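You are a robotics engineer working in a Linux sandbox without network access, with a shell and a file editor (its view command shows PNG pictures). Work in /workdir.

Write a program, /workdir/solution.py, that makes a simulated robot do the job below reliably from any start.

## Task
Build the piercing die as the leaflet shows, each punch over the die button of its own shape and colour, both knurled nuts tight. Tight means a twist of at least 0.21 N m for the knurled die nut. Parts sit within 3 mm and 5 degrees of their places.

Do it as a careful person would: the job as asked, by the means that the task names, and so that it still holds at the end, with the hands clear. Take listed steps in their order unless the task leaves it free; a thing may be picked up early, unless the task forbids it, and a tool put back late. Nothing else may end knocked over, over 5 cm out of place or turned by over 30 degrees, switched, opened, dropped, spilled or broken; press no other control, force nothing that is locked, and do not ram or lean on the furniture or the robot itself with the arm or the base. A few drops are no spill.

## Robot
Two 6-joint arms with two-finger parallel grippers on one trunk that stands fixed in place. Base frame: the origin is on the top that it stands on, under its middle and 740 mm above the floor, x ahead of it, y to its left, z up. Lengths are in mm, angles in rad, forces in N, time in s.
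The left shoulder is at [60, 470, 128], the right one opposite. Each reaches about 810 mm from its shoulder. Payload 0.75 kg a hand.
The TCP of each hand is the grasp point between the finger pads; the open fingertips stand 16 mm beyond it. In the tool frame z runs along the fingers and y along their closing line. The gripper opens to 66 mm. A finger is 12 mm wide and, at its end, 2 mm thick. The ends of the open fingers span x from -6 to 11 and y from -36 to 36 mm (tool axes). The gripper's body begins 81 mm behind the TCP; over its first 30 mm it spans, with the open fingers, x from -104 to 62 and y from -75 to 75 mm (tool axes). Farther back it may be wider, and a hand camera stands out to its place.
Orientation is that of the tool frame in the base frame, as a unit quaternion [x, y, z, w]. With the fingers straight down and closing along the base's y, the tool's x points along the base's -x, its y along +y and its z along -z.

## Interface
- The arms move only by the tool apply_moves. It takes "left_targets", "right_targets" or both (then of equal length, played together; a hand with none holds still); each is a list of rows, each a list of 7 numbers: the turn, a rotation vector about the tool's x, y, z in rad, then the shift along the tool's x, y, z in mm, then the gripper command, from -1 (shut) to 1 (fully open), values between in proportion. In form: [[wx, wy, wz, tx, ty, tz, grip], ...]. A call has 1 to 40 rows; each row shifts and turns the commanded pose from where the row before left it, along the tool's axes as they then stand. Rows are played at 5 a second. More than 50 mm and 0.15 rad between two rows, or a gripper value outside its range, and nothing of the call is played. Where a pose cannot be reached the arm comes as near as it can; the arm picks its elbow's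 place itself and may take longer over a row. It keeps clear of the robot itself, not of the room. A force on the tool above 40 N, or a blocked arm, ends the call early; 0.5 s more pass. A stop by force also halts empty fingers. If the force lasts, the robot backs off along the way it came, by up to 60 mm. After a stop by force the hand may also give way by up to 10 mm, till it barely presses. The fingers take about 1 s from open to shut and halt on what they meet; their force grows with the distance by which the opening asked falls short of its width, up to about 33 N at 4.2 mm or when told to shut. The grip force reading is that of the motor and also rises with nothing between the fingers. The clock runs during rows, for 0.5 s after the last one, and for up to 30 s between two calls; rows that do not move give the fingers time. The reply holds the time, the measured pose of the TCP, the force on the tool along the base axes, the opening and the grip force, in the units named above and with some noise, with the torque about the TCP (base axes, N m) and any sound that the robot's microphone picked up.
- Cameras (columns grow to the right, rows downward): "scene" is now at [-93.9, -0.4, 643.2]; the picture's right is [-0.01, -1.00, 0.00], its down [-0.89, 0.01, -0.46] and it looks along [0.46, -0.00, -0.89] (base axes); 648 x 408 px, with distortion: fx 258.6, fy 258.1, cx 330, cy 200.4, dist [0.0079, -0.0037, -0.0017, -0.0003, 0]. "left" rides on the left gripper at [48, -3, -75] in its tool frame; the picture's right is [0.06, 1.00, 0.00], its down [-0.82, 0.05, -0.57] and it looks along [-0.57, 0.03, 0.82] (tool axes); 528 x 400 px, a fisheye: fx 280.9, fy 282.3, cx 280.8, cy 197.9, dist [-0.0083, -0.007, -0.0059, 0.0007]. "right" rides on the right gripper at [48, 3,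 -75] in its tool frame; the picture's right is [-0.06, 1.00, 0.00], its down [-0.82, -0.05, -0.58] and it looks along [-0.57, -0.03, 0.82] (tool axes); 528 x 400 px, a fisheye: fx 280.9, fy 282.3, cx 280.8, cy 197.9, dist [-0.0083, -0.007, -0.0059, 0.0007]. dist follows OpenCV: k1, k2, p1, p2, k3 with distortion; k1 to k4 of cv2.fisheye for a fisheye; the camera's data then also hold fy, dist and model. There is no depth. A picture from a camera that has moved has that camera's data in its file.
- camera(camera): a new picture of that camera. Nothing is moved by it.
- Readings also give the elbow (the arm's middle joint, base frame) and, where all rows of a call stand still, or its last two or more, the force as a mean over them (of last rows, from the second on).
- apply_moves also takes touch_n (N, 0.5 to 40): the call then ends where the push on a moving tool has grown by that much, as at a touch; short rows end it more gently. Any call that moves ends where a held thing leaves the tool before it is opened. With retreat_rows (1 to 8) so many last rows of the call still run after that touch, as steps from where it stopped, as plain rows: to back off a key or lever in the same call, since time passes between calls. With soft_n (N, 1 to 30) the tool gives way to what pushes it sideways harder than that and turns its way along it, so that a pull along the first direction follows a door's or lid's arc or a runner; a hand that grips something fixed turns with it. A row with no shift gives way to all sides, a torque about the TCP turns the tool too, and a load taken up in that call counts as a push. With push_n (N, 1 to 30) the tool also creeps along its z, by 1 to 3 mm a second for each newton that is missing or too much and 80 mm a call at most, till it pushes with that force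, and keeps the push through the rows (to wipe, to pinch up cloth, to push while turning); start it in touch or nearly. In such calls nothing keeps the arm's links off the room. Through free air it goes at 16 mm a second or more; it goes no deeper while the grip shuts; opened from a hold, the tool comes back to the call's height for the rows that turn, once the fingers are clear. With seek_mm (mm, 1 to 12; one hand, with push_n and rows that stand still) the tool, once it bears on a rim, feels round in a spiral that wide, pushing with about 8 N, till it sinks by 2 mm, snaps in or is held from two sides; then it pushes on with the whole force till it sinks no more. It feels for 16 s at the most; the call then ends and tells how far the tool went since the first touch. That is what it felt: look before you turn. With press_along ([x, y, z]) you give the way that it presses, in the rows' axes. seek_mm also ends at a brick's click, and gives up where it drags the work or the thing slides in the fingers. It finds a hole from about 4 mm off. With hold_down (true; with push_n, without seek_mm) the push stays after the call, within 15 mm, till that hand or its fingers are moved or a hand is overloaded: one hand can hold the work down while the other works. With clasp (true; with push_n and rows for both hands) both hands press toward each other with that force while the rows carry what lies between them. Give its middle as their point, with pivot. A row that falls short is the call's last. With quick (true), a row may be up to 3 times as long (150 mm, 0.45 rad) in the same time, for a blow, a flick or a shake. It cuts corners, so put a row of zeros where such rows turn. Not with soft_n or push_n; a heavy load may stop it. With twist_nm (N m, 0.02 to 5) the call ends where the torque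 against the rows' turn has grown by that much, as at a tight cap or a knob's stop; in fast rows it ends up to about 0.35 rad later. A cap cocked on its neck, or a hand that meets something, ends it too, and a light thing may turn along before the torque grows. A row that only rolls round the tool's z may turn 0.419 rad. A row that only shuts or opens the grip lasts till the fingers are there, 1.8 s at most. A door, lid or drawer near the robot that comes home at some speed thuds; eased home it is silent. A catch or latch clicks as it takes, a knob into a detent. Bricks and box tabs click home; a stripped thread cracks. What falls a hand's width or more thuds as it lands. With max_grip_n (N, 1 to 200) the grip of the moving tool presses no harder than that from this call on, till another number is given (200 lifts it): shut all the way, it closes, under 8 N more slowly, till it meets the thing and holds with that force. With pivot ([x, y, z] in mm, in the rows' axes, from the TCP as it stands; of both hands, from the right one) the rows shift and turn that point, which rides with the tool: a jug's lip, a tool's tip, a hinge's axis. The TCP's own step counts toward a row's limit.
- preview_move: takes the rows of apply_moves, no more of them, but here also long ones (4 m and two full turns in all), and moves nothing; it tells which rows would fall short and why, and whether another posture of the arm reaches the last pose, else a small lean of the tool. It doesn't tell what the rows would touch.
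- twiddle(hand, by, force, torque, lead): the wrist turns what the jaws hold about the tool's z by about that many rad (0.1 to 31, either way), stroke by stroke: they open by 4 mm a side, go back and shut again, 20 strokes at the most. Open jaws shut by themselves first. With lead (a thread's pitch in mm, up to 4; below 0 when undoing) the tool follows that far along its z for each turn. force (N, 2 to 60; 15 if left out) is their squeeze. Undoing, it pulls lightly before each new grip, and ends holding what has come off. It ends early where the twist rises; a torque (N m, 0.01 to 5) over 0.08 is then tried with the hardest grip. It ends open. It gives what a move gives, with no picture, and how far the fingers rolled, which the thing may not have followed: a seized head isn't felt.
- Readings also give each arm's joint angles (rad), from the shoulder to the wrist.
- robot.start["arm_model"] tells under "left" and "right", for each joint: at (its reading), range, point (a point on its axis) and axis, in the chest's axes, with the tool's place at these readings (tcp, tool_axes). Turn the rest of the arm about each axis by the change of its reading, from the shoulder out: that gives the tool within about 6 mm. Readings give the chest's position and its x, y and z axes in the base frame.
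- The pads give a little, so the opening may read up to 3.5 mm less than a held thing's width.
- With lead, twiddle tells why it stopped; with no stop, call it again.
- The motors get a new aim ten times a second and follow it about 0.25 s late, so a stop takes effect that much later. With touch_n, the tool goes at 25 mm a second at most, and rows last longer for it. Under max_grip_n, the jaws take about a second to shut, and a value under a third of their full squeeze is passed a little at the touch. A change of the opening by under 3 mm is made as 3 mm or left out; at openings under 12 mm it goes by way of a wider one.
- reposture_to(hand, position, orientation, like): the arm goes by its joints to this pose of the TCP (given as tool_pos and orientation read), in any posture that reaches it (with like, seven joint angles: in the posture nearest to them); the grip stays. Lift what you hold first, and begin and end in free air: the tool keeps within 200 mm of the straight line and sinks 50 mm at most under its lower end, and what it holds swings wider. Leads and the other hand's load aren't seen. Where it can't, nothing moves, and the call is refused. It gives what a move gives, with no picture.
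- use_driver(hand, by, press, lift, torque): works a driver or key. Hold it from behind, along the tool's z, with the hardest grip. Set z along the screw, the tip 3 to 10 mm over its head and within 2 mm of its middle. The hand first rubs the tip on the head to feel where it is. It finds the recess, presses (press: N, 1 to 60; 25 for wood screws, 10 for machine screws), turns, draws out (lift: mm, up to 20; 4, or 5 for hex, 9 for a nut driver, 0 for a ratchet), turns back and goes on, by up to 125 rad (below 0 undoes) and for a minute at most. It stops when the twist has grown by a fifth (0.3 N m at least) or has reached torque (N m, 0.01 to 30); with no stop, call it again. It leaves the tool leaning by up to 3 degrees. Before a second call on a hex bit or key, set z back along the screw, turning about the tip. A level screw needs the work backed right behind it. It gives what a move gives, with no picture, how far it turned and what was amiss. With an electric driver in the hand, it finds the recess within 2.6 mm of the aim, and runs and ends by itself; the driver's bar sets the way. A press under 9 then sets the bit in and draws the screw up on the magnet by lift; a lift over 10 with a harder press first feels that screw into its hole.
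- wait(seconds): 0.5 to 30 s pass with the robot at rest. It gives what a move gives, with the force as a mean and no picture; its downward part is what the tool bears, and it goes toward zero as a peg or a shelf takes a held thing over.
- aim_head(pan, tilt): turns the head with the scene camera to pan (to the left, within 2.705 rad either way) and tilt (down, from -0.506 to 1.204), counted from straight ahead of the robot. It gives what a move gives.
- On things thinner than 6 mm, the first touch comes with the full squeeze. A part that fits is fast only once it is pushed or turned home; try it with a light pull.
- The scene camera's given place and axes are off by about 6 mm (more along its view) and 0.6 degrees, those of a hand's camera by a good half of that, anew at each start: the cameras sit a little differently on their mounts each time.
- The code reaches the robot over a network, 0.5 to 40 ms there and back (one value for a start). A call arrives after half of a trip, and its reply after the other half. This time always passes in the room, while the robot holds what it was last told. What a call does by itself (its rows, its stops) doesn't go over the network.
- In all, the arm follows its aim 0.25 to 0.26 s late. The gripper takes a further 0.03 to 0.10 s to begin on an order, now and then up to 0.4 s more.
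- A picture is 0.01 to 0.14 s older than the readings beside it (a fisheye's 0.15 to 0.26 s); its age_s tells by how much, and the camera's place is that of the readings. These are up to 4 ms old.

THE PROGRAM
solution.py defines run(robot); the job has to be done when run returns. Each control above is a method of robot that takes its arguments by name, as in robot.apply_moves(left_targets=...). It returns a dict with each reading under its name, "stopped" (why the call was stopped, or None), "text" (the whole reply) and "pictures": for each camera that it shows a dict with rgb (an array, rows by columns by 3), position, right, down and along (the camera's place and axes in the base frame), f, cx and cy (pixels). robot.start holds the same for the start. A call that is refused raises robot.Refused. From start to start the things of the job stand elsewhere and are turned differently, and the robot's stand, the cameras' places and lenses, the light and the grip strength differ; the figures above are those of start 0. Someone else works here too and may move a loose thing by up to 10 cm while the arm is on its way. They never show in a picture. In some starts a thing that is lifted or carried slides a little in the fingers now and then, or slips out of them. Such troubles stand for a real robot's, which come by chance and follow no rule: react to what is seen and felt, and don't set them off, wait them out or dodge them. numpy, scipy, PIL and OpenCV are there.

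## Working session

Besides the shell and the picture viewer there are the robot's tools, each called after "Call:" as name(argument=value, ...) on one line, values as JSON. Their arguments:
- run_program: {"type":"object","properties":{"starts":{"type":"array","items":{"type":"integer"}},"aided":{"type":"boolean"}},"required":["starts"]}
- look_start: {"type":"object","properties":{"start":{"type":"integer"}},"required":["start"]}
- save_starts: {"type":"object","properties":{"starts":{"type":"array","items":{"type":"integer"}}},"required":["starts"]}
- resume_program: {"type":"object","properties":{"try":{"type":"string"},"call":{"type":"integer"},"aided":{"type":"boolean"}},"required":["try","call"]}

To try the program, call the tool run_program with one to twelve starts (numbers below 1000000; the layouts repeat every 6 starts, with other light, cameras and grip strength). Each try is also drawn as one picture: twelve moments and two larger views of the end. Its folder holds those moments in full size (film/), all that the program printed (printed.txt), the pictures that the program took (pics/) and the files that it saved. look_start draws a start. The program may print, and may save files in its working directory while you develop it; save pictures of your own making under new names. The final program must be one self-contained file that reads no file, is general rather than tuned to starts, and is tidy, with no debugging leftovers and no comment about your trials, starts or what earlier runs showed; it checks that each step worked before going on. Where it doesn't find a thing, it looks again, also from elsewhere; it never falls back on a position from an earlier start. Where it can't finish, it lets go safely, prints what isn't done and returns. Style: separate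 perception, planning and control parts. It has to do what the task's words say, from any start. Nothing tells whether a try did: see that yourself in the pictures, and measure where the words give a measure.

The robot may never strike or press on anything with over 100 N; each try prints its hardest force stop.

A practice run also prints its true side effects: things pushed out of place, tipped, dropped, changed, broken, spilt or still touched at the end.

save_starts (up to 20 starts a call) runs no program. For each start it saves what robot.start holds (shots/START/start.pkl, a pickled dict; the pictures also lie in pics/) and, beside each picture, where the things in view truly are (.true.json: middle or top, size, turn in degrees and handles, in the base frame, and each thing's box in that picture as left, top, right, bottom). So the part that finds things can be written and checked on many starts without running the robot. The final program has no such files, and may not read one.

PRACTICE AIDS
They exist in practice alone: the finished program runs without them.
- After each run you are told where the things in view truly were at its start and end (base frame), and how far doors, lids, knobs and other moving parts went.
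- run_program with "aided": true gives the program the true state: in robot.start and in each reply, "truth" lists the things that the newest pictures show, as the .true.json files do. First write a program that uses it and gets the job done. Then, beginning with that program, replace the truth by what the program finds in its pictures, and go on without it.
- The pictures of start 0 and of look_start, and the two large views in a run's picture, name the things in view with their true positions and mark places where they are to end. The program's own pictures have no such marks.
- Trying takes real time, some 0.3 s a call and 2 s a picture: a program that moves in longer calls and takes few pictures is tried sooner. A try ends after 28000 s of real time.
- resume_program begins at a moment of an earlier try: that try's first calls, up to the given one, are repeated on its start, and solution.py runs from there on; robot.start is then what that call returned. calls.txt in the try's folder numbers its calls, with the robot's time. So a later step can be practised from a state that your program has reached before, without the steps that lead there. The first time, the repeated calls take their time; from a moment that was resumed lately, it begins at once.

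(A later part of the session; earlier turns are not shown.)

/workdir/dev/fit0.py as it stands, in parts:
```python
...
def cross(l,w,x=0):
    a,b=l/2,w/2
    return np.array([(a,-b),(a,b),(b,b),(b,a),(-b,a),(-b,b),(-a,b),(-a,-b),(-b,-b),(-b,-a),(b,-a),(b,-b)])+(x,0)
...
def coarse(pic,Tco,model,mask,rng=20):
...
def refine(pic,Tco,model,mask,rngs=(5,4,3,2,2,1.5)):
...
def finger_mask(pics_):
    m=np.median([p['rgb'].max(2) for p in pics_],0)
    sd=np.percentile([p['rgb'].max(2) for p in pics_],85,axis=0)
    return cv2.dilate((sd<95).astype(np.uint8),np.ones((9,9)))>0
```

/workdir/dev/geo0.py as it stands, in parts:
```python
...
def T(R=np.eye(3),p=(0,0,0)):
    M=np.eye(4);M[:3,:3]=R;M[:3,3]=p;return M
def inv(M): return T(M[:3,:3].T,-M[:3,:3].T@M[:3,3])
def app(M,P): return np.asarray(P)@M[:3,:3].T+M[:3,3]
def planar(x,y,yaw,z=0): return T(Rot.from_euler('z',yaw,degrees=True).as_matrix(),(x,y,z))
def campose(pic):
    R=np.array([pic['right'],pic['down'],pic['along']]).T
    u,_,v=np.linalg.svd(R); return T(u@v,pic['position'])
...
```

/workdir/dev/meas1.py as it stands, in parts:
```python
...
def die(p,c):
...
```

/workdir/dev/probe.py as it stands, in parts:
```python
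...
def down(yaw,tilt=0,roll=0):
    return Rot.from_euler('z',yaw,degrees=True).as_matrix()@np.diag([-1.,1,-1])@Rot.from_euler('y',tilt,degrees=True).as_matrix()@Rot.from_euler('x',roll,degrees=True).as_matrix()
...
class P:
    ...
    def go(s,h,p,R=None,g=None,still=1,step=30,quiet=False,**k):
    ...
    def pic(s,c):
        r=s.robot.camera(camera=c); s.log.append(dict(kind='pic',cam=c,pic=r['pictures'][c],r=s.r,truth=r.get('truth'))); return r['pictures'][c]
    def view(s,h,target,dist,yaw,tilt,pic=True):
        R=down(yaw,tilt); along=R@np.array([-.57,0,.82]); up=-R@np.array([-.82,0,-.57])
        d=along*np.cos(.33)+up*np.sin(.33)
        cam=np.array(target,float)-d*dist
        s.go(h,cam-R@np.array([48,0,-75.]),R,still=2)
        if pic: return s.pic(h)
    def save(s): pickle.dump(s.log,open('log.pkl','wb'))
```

View /workdir/pics/m.png

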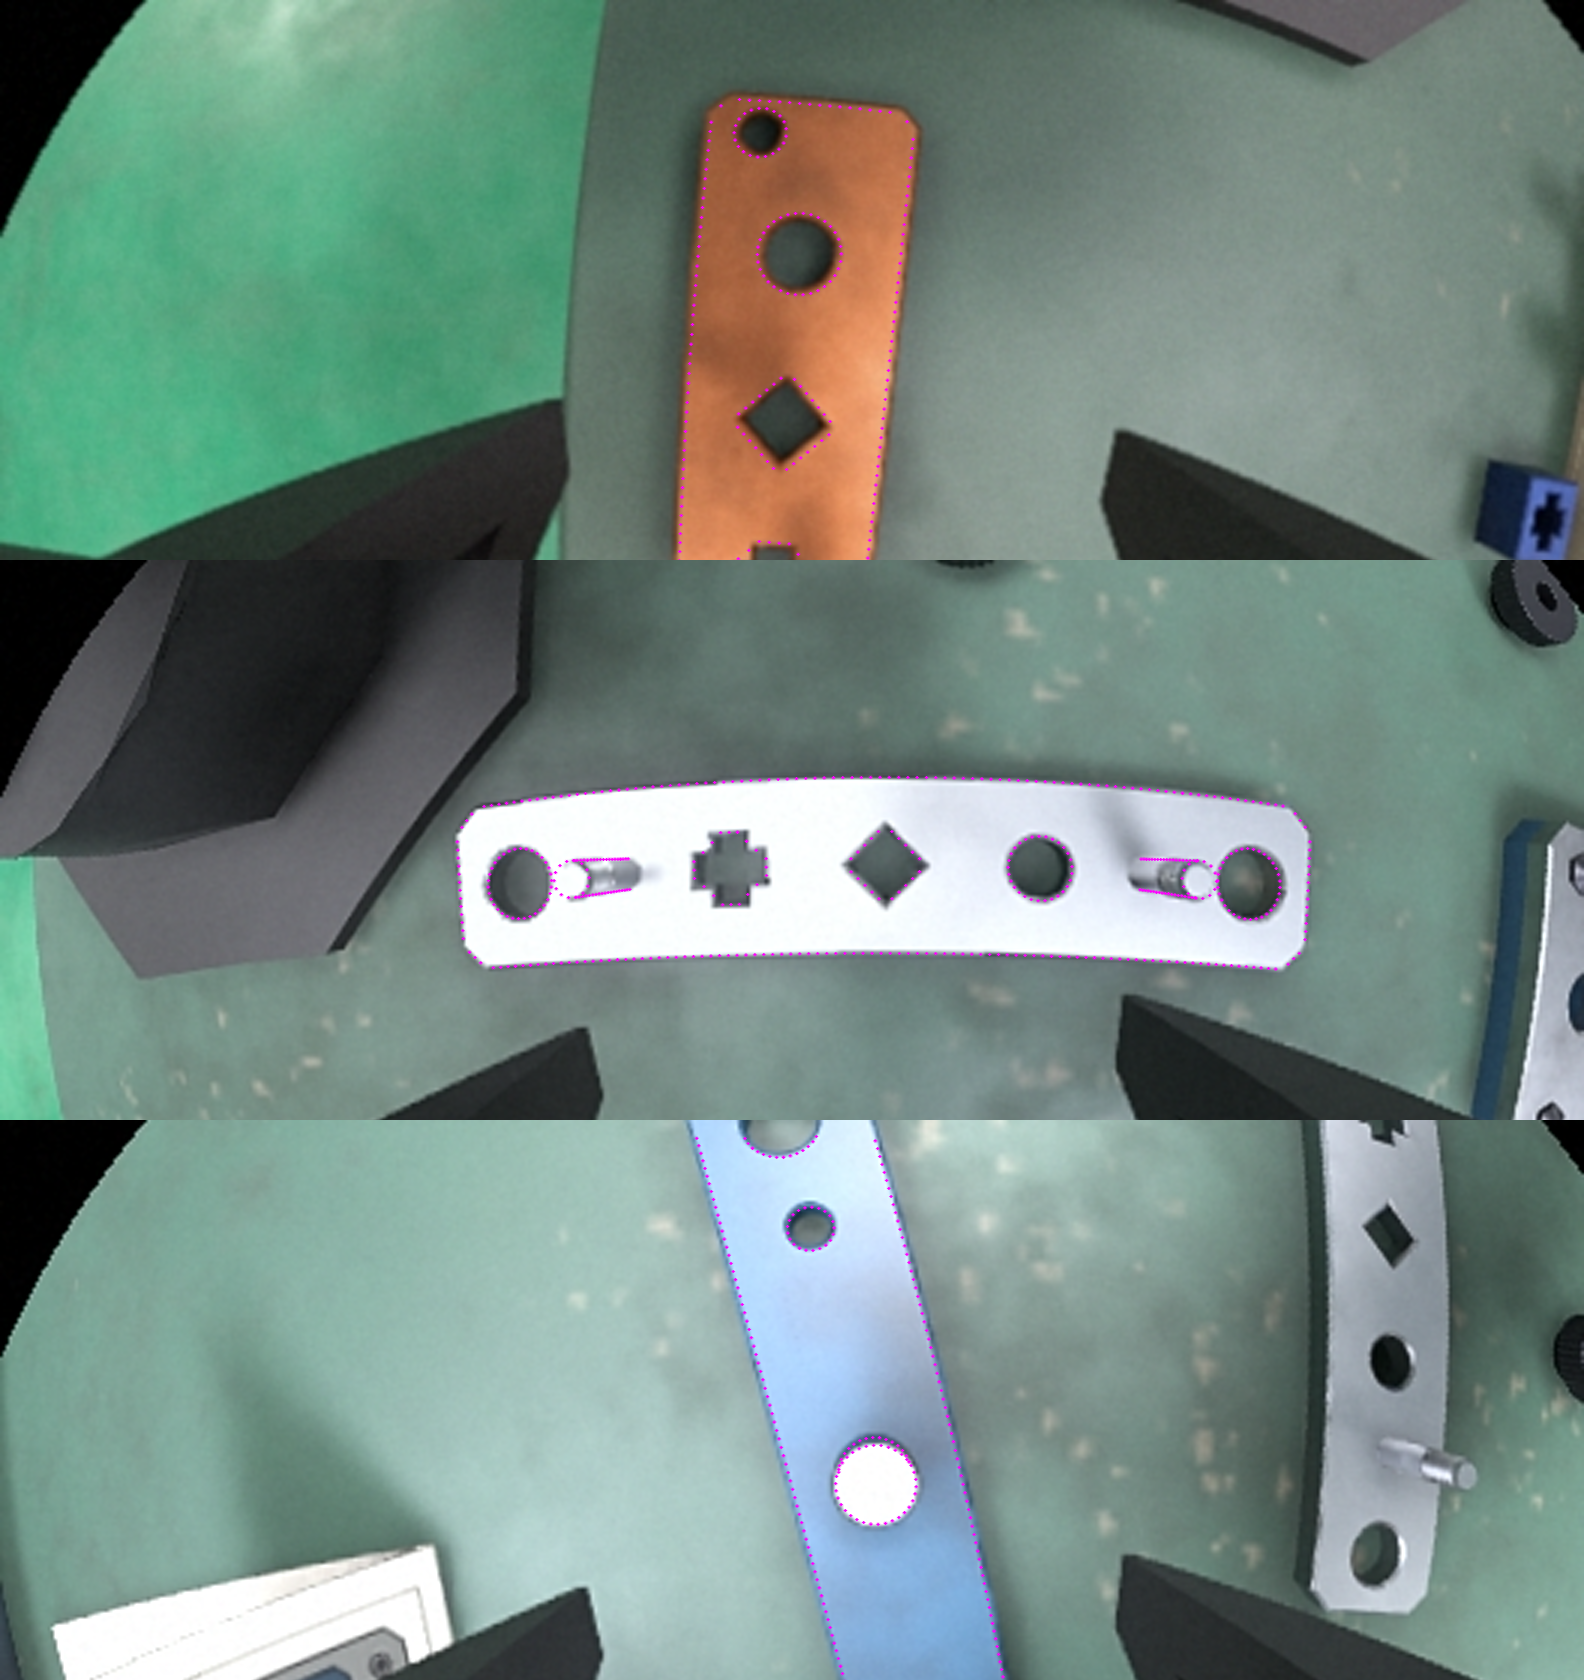

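```bash
cd /workdir/dev; cat > kin0.py <<'EOF'
from geo0 import *
IDX=[0,1,3,4,5,6]
class Kin:
    def __init__(s,start,h):
        m=start['arm_model'][h];c=np.array(start['chest position']);A=np.array(start['chest axes']).T
        s.at=np.array(m['at'])[IDX];s.pt=np.array(m['point'])[IDX]@A.T+c;ax=np.array(m['axis'])[IDX]@A.T;s.ax=ax/np.linalg.norm(ax,axis=1)[:,None]
        u,_,v=np.linalg.svd(A@np.array(m['tool_axes']).T);s.T0=T(u@v,A@np.array(m['tcp'])+c);s.range=np.array(m['range'])[IDX]
    def fk(s,q,jac=False):
        M=np.eye(4);ax=[];pt=[]
        for a,p,d in zip(s.ax,s.pt,q-s.at):
            ax.append(M[:3,:3]@a);pt.append(app(M,p));R=cv2.Rodrigues(a*d)[0];M=M@T(R,p-R@p)
        M=M@s.T0
        if not jac:return M
        ax=np.array(ax);pt=np.array(pt);s.pts=pt;s.axs=ax
        return M,np.vstack([np.cross(ax,M[:3,3]-pt).T,ax.T])
    def ik(s,M,q):
        q=np.array(q,float)
        for i in range(30):
            F,J=s.fk(q,True);e=np.r_[M[:3,3]-F[:3,3],Rot.from_matrix(M[:3,:3]@F[:3,:3].T).as_rotvec()]
            d=np.linalg.solve(J,e);q+=d*min(1,.3/np.abs(d).max()) if np.abs(d).max()>0 else 0
            if np.abs(d).max()<1e-7:break
        return q
def tool(r,h): return T(Rot.from_quat(r[h+'_orientation']).as_matrix(),r[h+'_tool_pos'])
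def joints(r,h): return np.array(r[h+'_joint angles'])[IDX]
if __name__=='__main__':
    L=pickle.load(open('/workdir/runs/004_start3/log.pkl','rb'));K={h:Kin(L[0]['r'],h) for h in('left','right')}
    np.set_printoptions(precision=1)
    for l in L:
        if l['kind']=='move' and (l['hand']=='right' or l['r']['time_s']<16):
            h=l['hand'];r=l['r'];q=joints(r,h);M,J=K[h].fk(q,True);Mt=tool(r,h)
            qc=K[h].ik(T(*l['cmd']),q);tau=(J*np.r_[[1e-3]*3,[1]*3][:,None]).T@np.r_[r[h+'_force'],r[h+'_wrist_torque']]
            print(h[0],M[:3,3]-Mt[:3,3],'dq',(qc-q)*1000,'tau',np.round(tau*10,1))
    for l in L[:8]:
        if l['kind']=='pic': print(np.round(inv(tool(l['r'],l['cam']))@campose(l['pic']),3).tolist())
EOF
python3 kin0.py
```

```text
l [-0.2 -0.2 -0.4] dq [ 0.8  7.9  4.3  3.6 -6.1  4. ] tau [ -2.5 -13.  -16.8  -2.4   3.9  -0.2]
l [ 0.   0.2 -0.7] dq [ -3.1  -1.7 -12.2  19.2   4.8  -2.9] tau [10.2 22.1 61.7 -4.1 40.5 -0.3]
l [-0.  -0.1  0.2] dq [-2.9 -3.8  6.5 11.6 -4.7 -5.7] tau [  2.4 -14.8  -3.5   0.8   7.    0.1]
l [-0.1 -0.1 -0.2] dq [  0.9 -37.1   4.9   9.9  -4.1  -3.1] tau [ -1.7  -4.9 -55.7   0.  -36.2  -0.2]
l [-0.4 -0.2  0.1] dq [ 0.1 -3.2 -4.8  9.8 -1.5 -0.8] tau [-2.6 22.5 61.1  0.2 41.6 -0.1]
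l [0.5 0.2 0.3] dq [-3.9 -7.2  0.7 12.1 -4.1 -5.7] tau [ 7.2 29.  67.1 -0.6 44.   0.5]
l [ 0.4  0.1 -0.2] dq [ 2.1 -2.3 -8.8  6.   5.3 -3.6] tau [-8.  33.7 58.  -0.9 50.5 -0.1]
l [-0.8 -0.   0.5] dq [ -3.7 -37.1   0.7   5.5   0.3   0.1] tau [  4.9  -7.  -56.4   0.5 -40.6  -0. ]
r [-0.1 -0.1  0. ] dq [ -3.1 -16.3 -10.5   5.6   1.1  -1.9] tau [-2.7 20.8 16.9 -1.7 -9.2 -0.4]
r [-0.3  0.2  0.3] dq [-3.6  8.5 -7.  14.2 -1.8 -5.6] tau [ 7.6  6.4 44.3 -1.2 29.4  0.1]
r [-0.1 -0.2 -0.1] dq [  1.3 -27.6   7.2   9.8 -10.2  -6.8] tau [  4.6  -1.4 -43.3  -2.6 -23.4   0.6]
r [ 0.4 -0.8 -0.2] dq [  0.2   5.5 -10.7  12.3   4.9 -12.4] tau [-6.6  5.2 44.   0.5 23.3  0.5]
r [ 0.2 -0.4  0.1] dq [  2.  -17.7  -1.5  18.3   6.2  -5.6] tau [ -0.6  -1.7 -43.   -4.9 -30.7  -0.6]
r [ 0.3 -0.1  0. ] dq [ -4.6 -17.1   3.4  14.2   0.7  -4.2] tau [ -2.1   1.1 -39.5   1.9 -22.   -0.5]
r [-0.1 -0.2 -0.1] dq [ -2.1 -16.4  -1.9  11.2   1.9  -9.6] tau [  5.   -4.2 -42.1  -4.7 -29.4  -0.4]
r [ 0.5 -0.1 -0.1] dq [ -1.7   9.5  -6.6  18.6   5.4 -11.9] tau [ 4.7  2.4 29.1 -1.7 16.   0. ]
r [ 0.  -0.1  0.3] dq [ -6.1 -14.5   2.4  10.3  11.5 -11.5] tau [ -2.8  -5.1 -45.    5.7 -31.2   0.6]
r [ 0.1  0.2 -0. ] dq [-0.4  5.9 -2.  19.9  5.5 -9.3] tau [-1.  -4.6  3.  -4.5  9.9 -1.2]
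r [ 0.1 -0.   0.2] dq [ -4.6 -24.   -1.2  17.3   1.  -15.4] tau [  3.6  -4.4 -39.7  -4.4 -29.    0. ]
r [ 0.4 -0.4 -0.6] dq [  0.5   1.2 -21.7  18.    8.6  -9.8] tau [ 3.2 10.7 49.2  0.8 26.3 -0. ]
r [-0.3 -0.3 -0.3] dq [ -6.7  -7.1 -10.7  15.1   4.2  -3.6] tau [ 0.2 28.7 54.   2.3 49.2 -0.3]
r [-0.1  0.1 -0.1] dq [ -5.8 -51.1   7.9  19.2  -7.2  -0.6] tau [  1.8 -14.1 -65.    1.5 -50.8  -0.1]
r [0.2 0.  0.5] dq [ -4.9 -48.   11.5  20.5  -9.3  -2. ] tau [ -5.8  -6.  -58.5   2.8 -45.2   0.1]
r [-0.1 -0.5  0. ] dq [ -2.  -49.7   3.1  18.4  -7.8  -7.9] tau [  5.2  -7.4 -59.6  -1.1 -46.9  -0.3]
r [-0.7  0.2 -0.6] dq [ -1.  -46.3   1.2  15.   -2.3  -4.4] tau [ 10.2  -2.2 -53.5  -1.1 -39.3   0.5]
r [-0.3  0.1 -0.1] dq [-10.2 -39.7   8.7  20.7   2.3   1.1] tau [  3.9  -2.4 -51.7   0.3 -41.3   0.2]
r [-0.7  0.1  0.2] dq [ -2.    0.8 -12.1   7.8   2.4   3.7] tau [-26.2  14.9  55.4   4.9  41.5  -0.5]
r [-0.1 -0.4  0.3] dq [ -2.  -38.8   9.9  11.1 -15.2   1.1] tau [ 15.8   4.5 -45.6  -8.6 -32.2   0.4]
[[0.059, -0.817, -0.574, 47.197], [0.998, 0.048, 0.035, -3.255], [-0.001, -0.575, 0.818, -75.609], [0.0, 0.0, 0.0, 1.0]]
[[0.058, -0.817, -0.573, 46.989], [0.998, 0.047, 0.034, -2.941], [-0.001, -0.574, 0.819, -75.572], [0.0, 0.0, 0.0, 1.0]]
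[[0.059, -0.818, -0.573, 47.559], [0.998, 0.048, 0.034, -3.386], [-0.0, -0.574, 0.819, -75.668], [0.0, 0.0, 0.0, 1.0]]
```

```bash
cd /workdir; cat > solution.py <<'EOF'
import sys; sys.path.insert(0,'/workdir/dev')
from probe import *
from kin0 import *
def run(robot):
    p=P(robot)
    y0=[t for t in robot.start['truth'] if t['name']=='diamond piercing punch'][0]['centre'][1]
    y0=y0-193 if y0>0 else y0+193
    rng=np.random.default_rng(1)
    try:
        p.go('left',(300,380,260),down(0)); p.go('right',(300,-380,260),down(0))
        for h,s in (('left',1),('right',-1)):
            K=Kin(robot.start,h)
            p.go(h,(180,y0+s*120,200),down(-45*s),quiet=True)
            p.view(h,(150,y0+s*20,20),200,-45*s,0)
            q0=K.ik(T(*p.cmd[h]),joints(p.r,h))
            amp=np.array([20,45,25,25,25,25])*1e-3
            for a in list(np.arange(1,9)/8)+list(np.arange(7,-9,-1)/8)+list(np.arange(-7,1)/8):
                M=K.fk(q0+a*amp); p.go(h,M[:3,3],M[:3,:3],still=1,quiet=True); p.pic(h); p.log[-1]['ramp']=q0+a*amp
            for i in range(24):
                yaw=-s*[0,-30,0,30,60,90,120,150,180,150,90,45][i%12]+rng.uniform(-10,10)
                p.view(h,(150+rng.uniform(-15,15),y0+s*rng.uniform(15,60),20),rng.uniform(175,230),yaw,rng.uniform(-15,15))
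                if 'reach' in p.r['text']: print('UNREACHED'); break
            p.go(h,(200,s*200,230),down(-45*s));p.go(h,(300,s*380,260),down(0))
    finally: p.save()
EOF
```

```text
(no output)
```

Call:
run_program(starts=[0,4], aided=true)

```text
start 0: the program ran to its end; ended at 178 s after 236 calls; force stops 0; side effects: none; picture: runs/005_start0/film.png
truly, at the start (base frame, mm): die pillar middle [70.0, -305.0, 56.0], turned 90.0 degrees; die pillar middle [70.0, -267.0, 56.0], turned 90.0 degrees; round die button middle [134.0, -205.0, 10.0], turned 123.0 degrees; diamond die button middle [208.0, -89.0, 10.0], turned 66.0 degrees; cross die button middle [173.0, -305.0, 10.0], turned 85.0 degrees; bronze stripper middle [289.0, -172.0, 5.0], turned 91.0 degrees; pillar spring middle [338.0, 41.0, 23.0], turned 91.0 degrees; pillar spring middle [279.0, 132.0, 23.0], turned 81.0 degrees; punch plate middle [198.0, 310.0, 23.0], turned 90.0 degrees; round piercing punch middle [70.0, -185.0, 30.0], turned 90.0 degrees; diamond piercing punch middle [70.0, -143.0, 30.0], turned 90.0 degrees; cross piercing punch middle [70.0, -227.0, 30.0], turned 90.0 degrees; top shoe middle [55.0, 223.0, 17.0], turned 61.0 degrees; knurled die nut middle [268.0, 208.0, 10.0], turned -95.0 degrees; knurled die nut middle [286.0, 266.0, 10.0], turned -121.0 degrees
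truly, at the end (base frame, mm): die pillar middle [70.0, -305.0, 56.0], turned 90.0 degrees; die pillar middle [70.0, -267.0, 56.0], turned 90.0 degrees; round die button middle [134.0, -205.0, 10.0], turned 123.0 degrees; diamond die button middle [208.0, -89.0, 10.0], turned 66.0 degrees; cross die button middle [173.0, -305.0, 10.0], turned 85.0 degrees; bronze stripper middle [289.0, -172.0, 5.0], turned 91.0 degrees; pillar spring middle [338.0, 41.0, 23.0], turned 91.0 degrees; pillar spring middle [279.0, 132.0, 23.0], turned 81.0 degrees; punch plate middle [198.0, 310.0, 23.0], turned 90.0 degrees; round piercing punch middle [70.0, -185.0, 30.0], turned 90.0 degrees; diamond piercing punch middle [70.0, -143.0, 30.0], turned 90.0 degrees; cross piercing punch middle [70.0, -227.0, 30.0], turned 90.0 degrees; top shoe middle [55.0, 223.0, 17.0], turned 61.0 degrees; knurled die nut middle [268.0, 208.0, 10.0], turned -95.0 degrees; knurled die nut middle [286.0, 266.0, 10.0], turned -121.0 degrees
, 15.3, -2.0] gap 65.9 0.0 
r 133.5 [146.4 -11.4 134. ] err [  1.84   0.78 -15.51] [-2.39 -0.41 -0.49] F [5.6, 23.6, 3.4] gap 65.9 0.1 
r 135.1 [150.8  21.5 118.8] err [ 2.11 -2.71 -1.3 ] [-0.74 -0.67 -0.36] F [-3.5, -24.6, -5.2] gap 65.9 0.1 
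r 137.2 [146.6 -29.5 123.9] err [ -0.2   -0.33 -13.49] [-2.06 -0.62 -0.13] F [3.7, 19.7, 1.5] gap 65.9 0.0 
r 139.2 [170.7 -10.8 150.5] err [-1.24 -2.11 -2.2 ] [-0.39 -1.05 -0.12] F [-6.3, -20.7, -6.4] gap 65.9 0.0 
r 141.1 [128.2  22.1 122.1] err [ 1.5  -1.83 -2.15] [-0.52 -0.59 -0.22] F [-1.2, -26.2, -6.2] gap 65.9 0.1 
r 142.9 [172.8   7.7 133.1] err [ -0.27   1.18 -16.73] [-2.06 -0.35 -0.1 ] F [4.8, 26.5, 2.8] gap 65.9 0.0 
r 144.8 [130.5   2.7 119.5] err [ 3.09 -3.   -1.57] [-0.62 -0.77  0.27] F [-0.4, -24.5, -6.0] gap 65.9 0.1 
r 147.2 [147.4  -6.2 117.9] err [  0.47   0.23 -14.74] [-2.15 -0.51  0.25] F [1.8, 13.3, -1.9] gap 65.9 0.0 
r 149.5 [115.  -10.9 141.2] err [  1.09  -2.04 -20.67] [-2.86 -0.46  0.01] F [0.9, -2.7, -9.8] gap 65.9 0.0 
r 151.7 [101.5  19.  150.5] err [ 1.35 -2.4  -2.53] [-0.6  -0.83  0.04] F [1.0, -23.6, -7.0] gap 65.9 0.0 
r 153.8 [160.2  25.5 156.7] err [-0.63 -0.49 -1.72] [-0.76 -0.91  0.33] F [-6.4, -23.7, -8.1] gap 65.9 0.0 
r 156.0 [112.8  14.6 128.9] err [  2.31   0.58 -17.52] [-2.42 -0.42 -0.42] F [0.7, 24.9, 2.5] gap 65.9 0.0 
r 157.6 [132.    5.7 102.4] err [  0.04   0.02 -16.11] [-2.3  -0.79 -0.09] F [0.3, 23.7, 1.3] gap 65.9 0.0 
r 159.5 [153.2  10.5 142.8] err [-0.51 -1.76 -1.7 ] [-0.74 -1.02 -0.16] F [-6.9, -28.7, -9.1] gap 65.9 0.0 
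r 161.5 [155.7  -6.6 136.4] err [  0.3    0.25 -15.38] [-2.42 -0.24  0.05] F [4.5, 22.3, 2.7] gap 65.9 0.1 
r 163.0 [167.   -0.9 152.9] err [-0.35 -2.8  -1.22] [-0.5  -0.59 -0.06] F [-5.2, -22.8, -7.6] gap 65.9 0.0 
r 165.2 [142.4  21.8 146.8] err [ 1.73 -2.35 -2.2 ] [-0.67 -1.02 -0.25] F [-1.7, -19.8, -5.3] gap 65.9 0.0 
r 166.9 [193.8  23.2 134.9] err [ 0.79 -1.33 -1.66] [-0.67 -0.87  0.21] F [-8.6, -22.9, -5.0] gap 65.9 0.1 
r 168.5 [161.   20.9  96.4] err [  2.63  -0.82 -17.63] [-2.29 -0.29  0.09] F [7.7, 24.9, 2.0] gap 65.9 0.0 
r 171.4 [155.5  35.8 165.3] err [2.25 1.24 2.33] [ 0.48 -0.97  0.32] F [1.1, 1.6, 4.1] gap 65.9 0.1 
r 173.6 [126.4 -41.2 142.3] err [  2.04  -0.25 -12.48] [-1.76 -0.77  0.02] F [2.6, 17.7, 2.8] gap 65.9 0.0 
r 175.8 [ 201.1 -197.5  226.6] err [ 1.1  2.5 -3.4] [-1.23 -0.63  0.03] F [4.2, 11.2, 1.2] gap 65.9 0.1 
r 177.9 [ 299.7 -381.3  258.8] err [-0.3 -1.3 -1.2] [0.   0.   0.34] F [-7.0, -0.7, -11.4] gap 65.9 0.2

start 4: the program ran to its end; ended at 173 s after 236 calls; force stops 0; side effects: none; picture: runs/005_start4/film.png
truly, at the start (base frame, mm): die pillar middle [230.0, 405.0, 56.0], turned -90.0 degrees; die pillar middle [230.0, 367.0, 56.0], turned -90.0 degrees; round die button middle [176.0, 248.0, 10.0], turned -72.0 degrees; diamond die button middle [164.0, 198.0, 10.0], turned -67.0 degrees; cross die button middle [145.0, 313.0, 10.0], turned -93.0 degrees; bronze stripper middle [29.0, 299.0, 5.0], turned -118.0 degrees; pillar spring middle [51.0, 151.0, 23.0], turned -59.0 degrees; pillar spring middle [-8.0, 120.0, 23.0], turned -60.0 degrees; punch plate middle [113.0, -222.0, 23.0], turned -80.0 degrees; round piercing punch middle [230.0, 285.0, 30.0], turned -90.0 degrees; diamond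 piercing punch middle [230.0, 243.0, 30.0], turned -90.0 degrees; cross piercing punch middle [230.0, 327.0, 30.0], turned -90.0 degrees; top shoe middle [229.0, -262.0, 17.0], turned -80.0 degrees; knurled die nut middle [-7.0, -90.0, 10.0], turned 103.0 degrees; knurled die nut middle [-26.0, -172.0, 10.0], turned 68.0 degrees; leaflet middle [461.0, 158.0, 133.0], turned -100.0 degrees
truly, at the end (base frame, mm): die pillar middle [230.0, 405.0, 56.0], turned -90.0 degrees; die pillar middle [230.0, 367.0, 56.0], turned -90.0 degrees; round die button middle [176.0, 248.0, 10.0], turned -72.0 degrees; diamond die button middle [164.0, 198.0, 10.0], turned -67.0 degrees; cross die button middle [145.0, 313.0, 10.0], turned -93.0 degrees; bronze stripper middle [29.0, 299.0, 5.0], turned -118.0 degrees; pillar spring middle [51.0, 151.0, 23.0], turned -59.0 degrees; pillar spring middle [-8.0, 120.0, 23.0], turned -60.0 degrees; punch plate middle [113.0, -222.0, 23.0], turned -80.0 degrees; round piercing punch middle [230.0, 285.0, 30.0], turned -90.0 degrees; diamond piercing punch middle [230.0, 243.0, 30.0], turned -90.0 degrees; cross piercing punch middle [230.0, 327.0, 30.0], turned -90.0 degrees; top shoe middle [229.0, -262.0, 17.0], turned -80.0 degrees; knurled die nut middle [-7.0, -90.0, 10.0], turned 103.0 degrees; knurled die nut middle [-26.0, -172.0, 10.0], turned 68.0 degrees; leaflet middle [461.0, 158.0, 133.0], turned -100.0 degrees
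1.3, -0.3] gap 65.9 0.2 
r 129.4 [146.9 -12.1 131. ] err [  2.34   0.08 -18.51] [-2.54 -0.33 -0.49] F [4.5, 19.5, 0.9] gap 65.9 0.0 
r 130.9 [150.3  20.3 114.9] err [ 1.61 -3.91 -5.2 ] [-1.2  -0.76 -0.1 ] F [-3.0, -18.4, -2.1] gap 65.9 0.1 
r 133.1 [146.3 -29.7 120.4] err [ -0.5   -0.53 -16.99] [-2.47 -0.42  0.21] F [2.5, 19.3, 0.6] gap 65.9 0.1 
r 135.0 [170.7 -10.2 150.1] err [-1.24 -1.51 -2.6 ] [-0.57 -1.23  0.14] F [-6.0, -16.6, -4.5] gap 65.9 0.0 
r 136.9 [130.3  22.2 119.6] err [ 3.6  -1.73 -4.65] [-0.75 -0.54 -0.13] F [-1.6, -22.8, -4.9] gap 65.9 0.1 
r 138.6 [172.5   7.3 129.8] err [ -0.57   0.78 -20.03] [-2.64 -0.57 -0.11] F [3.8, 21.3, 1.1] gap 65.9 0.0 
r 140.5 [129.2   4.3 117.8] err [ 1.79 -1.4  -3.27] [-0.5  -0.82  0.14] F [0.5, -16.0, -2.9] gap 65.9 0.0 
r 142.9 [147.7  -6.8 114.3] err [  0.77  -0.37 -18.34] [-2.72 -0.46  0.42] F [4.1, 22.1, 1.7] gap 65.9 0.2 
r 145.2 [115.7 -10.3 139.6] err [  1.79  -1.44 -22.27] [-3.11 -0.44  0.  ] F [1.7, 1.0, -9.4] gap 65.9 0.1 
r 147.3 [102.5  19.  148.6] err [ 2.35 -2.4  -4.43] [-0.87 -0.62  0.24] F [1.1, -20.5, -5.2] gap 65.9 0.0 
r 149.4 [159.9  24.8 154.4] err [-0.93 -1.19 -4.02] [-1.12 -0.91  0.22] F [-4.3, -18.2, -3.6] gap 65.9 0.1 
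r 151.6 [113.6  14.3 126.7] err [  3.11   0.28 -19.72] [-2.99 -0.69 -0.37] F [0.2, 24.2, 1.8] gap 65.9 0.1 
r 153.1 [132.9   6.5  98.6] err [  0.94   0.82 -19.91] [-2.85 -0.94 -0.1 ] F [0.3, 22.7, 0.7] gap 65.9 0.0 
r 155.0 [154.8  11.3 140.5] err [ 1.09 -0.96 -4.  ] [-0.8  -0.91 -0.11] F [-5.9, -25.1, -6.6] gap 65.9 0.1 
r 156.9 [155.9  -6.6 132.9] err [  0.5    0.25 -18.88] [-2.97 -0.66 -0.13] F [3.7, 22.1, 1.2] gap 65.9 0.1 
r 158.5 [167.5   0.3 150.5] err [ 0.15 -1.6  -3.62] [-0.5  -0.59 -0.06] F [-5.5, -19.2, -5.7] gap 65.9 0.0 
r 160.6 [142.4  22.2 145.4] err [ 1.73 -1.95 -3.6 ] [-1.   -0.94 -0.26] F [-0.6, -3.6, 2.3] gap 65.9 0.0 
r 162.3 [193.   23.2 133.6] err [-0.01 -1.33 -2.96] [-0.61 -0.99 -0.26] F [-7.0, -18.5, -4.4] gap 65.9 0.1 
r 163.8 [161.4  20.1  93.9] err [  3.03  -1.62 -20.13] [-2.94 -0.14  0.26] F [6.9, 24.0, 1.6] gap 65.9 0.1 
r 166.8 [155.9  33.8 158.8] err [ 2.65 -0.76 -4.17] [-0.56 -0.7   0.05] F [-1.8, -20.6, -4.3] gap 65.9 0.0 
r 169.0 [126.3 -40.7 139.1] err [  1.94   0.25 -15.68] [-2.39 -0.58  0.25] F [1.6, 18.8, 1.9] gap 65.9 0.1 
r 171.1 [ 200.9 -196.7  223.4] err [ 0.9  3.3 -6.6] [-1.38 -0.57  0.18] F [4.9, 11.8, 1.5] gap 65.9 0.0 
r 173.2 [ 299.4 -378.9  256.3] err [-0.6  1.1 -3.7] [-0.57  0.34  0.  ] F [-0.6, 1.3, -8.3] gap 65.9 0.0
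```

```bash
cd /workdir/dev; python3 -c "import matplotlib" ; cat > cal1.py <<'EOF'
from meas1 import *
from kin0 import *
import sys
par=pickle.load(open('die.pkl','rb'))[0];m=die(par,None)
def process(run,y0,yaw0):
    LL=pickle.load(open(f'/workdir/runs/{run}/log.pkl','rb'));L=[l for l in LL if l['kind']=='pic']
    masks={c:finger_mask([l['pic'] for l in L if l['cam']==c][-24:]) for c in('left','right')}
    out=[];yaw=None
    for l in L:
        p=l['pic'];h=l['cam'];best=None
        for y in ([yaw] if yaw else yaw0+np.arange(-9,10,3)):
            Tco=inv(campose(p))@planar(150,y0,y,22)
            Tco,q=refine(p,coarse(p,Tco,m,masks[h],45),m,masks[h],(8,8,6,5,4,3,2,2,1.5))
            if best is None or q>best[1]:best=(Tco,q)
        Tco,q=best;Tw=campose(p)@Tco
        if yaw is None: yaw=np.degrees(np.arctan2(Tw[1,0],Tw[0,0]))
        out.append(dict(h=h,Tco=Tco,q=q,cam=campose(p),tool=tool(l['r'],h),j=joints(l['r'],h),ramp=l.get('ramp'),Tw=Tw))
    cm=[l for l in LL if l['kind']=='move']
    pickle.dump((LL[0]['r'],out,masks),open(f'/workdir/dev/cal_{run}.pkl','wb'))
    print(run,yaw,np.array([o['q'] for o in out]).round(1))
    for o in out[33::6]: print(o['h'],o['Tw'][:3,3],Rot.from_matrix(o['Tw'][:3,:3]@planar(0,0,-yaw0)[:3,:3]).as_rotvec(degrees=True))
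if __name__=='__main__':
    process('005_start0',50,90);process('005_start4',50,-90)
EOF
python3 cal1.py
```

```text
005_start0 90.39215194952828 [0.8 0.8 0.8 0.8 0.8 0.8 0.8 0.8 0.8 0.8 0.5 0.8 0.8 0.7 0.7 0.8 0.8 0.8 0.8 0.8 0.8 0.9 0.9 0.9 0.9 0.9 0.9 0.9 0.9 0.9 0.9 0.9 0.9 0.8 0.7 0.8 0.7 0.9 0.9 0.9 0.8 0.9 0.9 0.9 0.9 0.9 0.9 0.8 1.
 0.9 0.9 0.8 0.9 0.9 0.8 0.9 0.8 0.9 0.9 0.9 0.9 0.9 0.9 0.9 0.9 0.9 0.8 0.9 0.9 0.9 0.9 0.9 0.9 0.9 0.9 0.9 0.9 0.9 0.9 0.9 0.9 0.9 0.9 0.9 0.9 0.9 0.9 0.9 0.9 0.9 0.8 0.8 0.9 0.9 0.9 0.8 0.8 0.9
 0.8 0.9 0.8 0.8 0.8 0.9 0.8 0.6 0.9 0.8 0.9 0.9 0.9 0.8 0.9 0.8]
left [133.08  56.48  29.39] [1.03 1.53 0.56]
left [140.04  59.77  30.63] [0.66 1.89 0.42]
left [134.35  54.62  32.08] [0.66 1.59 0.29]
left [141.76  59.72  30.45] [0.6  1.89 0.53]
right [149.4   53.52  20.32] [-0.33 -2.55  1.29]
right [148.64  53.61  20.21] [-0.35 -2.65  1.36]
right [148.74  54.59  20.76] [-0.26 -2.72  1.43]
right [149.13  53.82  20.43] [-0.36 -2.6   1.32]
right [150.14  53.04  19.55] [-0.51 -2.86  1.2 ]
right [149.31  52.89  19.68] [-0.5  -2.63  1.2 ]
right [149.54  53.19  19.09] [-0.51 -2.76  1.47]
right [145.21  52.86  21.98] [-0.95 -2.68  1.2 ]
right [148.84  55.23  17.94] [-1.56 -8.65  1.81]
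right [142.74  47.97  17.34] [-1.72 -3.1   1.65]
005_start4 -84.85458623778447 [0.9 0.9 0.9 0.9 0.9 0.9 0.9 0.9 0.8 0.8 0.8 0.8 0.9 0.9 0.9 0.8 0.9 0.9 0.9 0.9 0.9 0.9 0.9 0.9 0.9 0.9 0.9 0.9 0.9 0.9 0.9 0.9 0.9 0.9 0.9 0.8 0.8 0.9 0.9 0.9 0.7 0.8 0.9 0.8 0.9 0.9 0.9 0.9 0.9
 0.9 0.9 0.9 0.9 0.9 0.6 0.9 0.9 0.9 0.9 0.9 0.9 0.9 0.8 0.8 0.8 0.8 0.8 0.8 0.8 0.8 0.8 0.8 0.8 0.9 0.9 0.9 0.9 0.9 0.9 0.9 0.9 0.9 0.9 0.9 0.9 0.9 0.9 0.9 0.9 0.9 0.7 0.5 0.9 0.9 0.9 0.8 0.8 0.9
 0.7 0.9 0.9 0.8 0.8 0.9 0.4 0.4 0.9 0.9 0.9 0.9 0.8 0.6 0.9 0.8]
left [148.41  35.11  28.04] [-4.08  2.72  4.96]
left [148.27  34.27  28.1 ] [-3.28  2.48  5.14]
left [154.71  34.06  30.82] [-3.49  1.41  5.43]
left [152.6   35.59  30.95] [-3.05  2.65  5.71]
right [160.6   50.93  17.64] [ 0.61 -1.01 -0.26]
right [160.48  50.33  17.01] [ 0.67 -0.66 -0.2 ]
right [160.5   50.56  17.6 ] [ 0.72 -0.48 -0.21]
right [160.51  50.61  17.83] [ 0.64 -0.57 -0.2 ]
right [160.24  51.15  17.26] [ 0.64 -0.69 -0.17]
right [160.35  50.87  17.09] [ 0.69 -0.68 -0.21]
right [159.9   50.76  16.73] [ 0.32 -1.63 -0.17]
right [160.32  54.41  17.57] [ 1.1  -0.28 -0.03]
right [153.52  48.79  18.89] [  3.36 -14.46   4.79]
right [159.49  54.5   15.29] [ 0.8   2.35 -0.52]Traceback (most recent call last):
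  File "<string>", line 1, in <module>
    import matplotlib
ModuleNotFoundError: No module named 'matplotlib'
```

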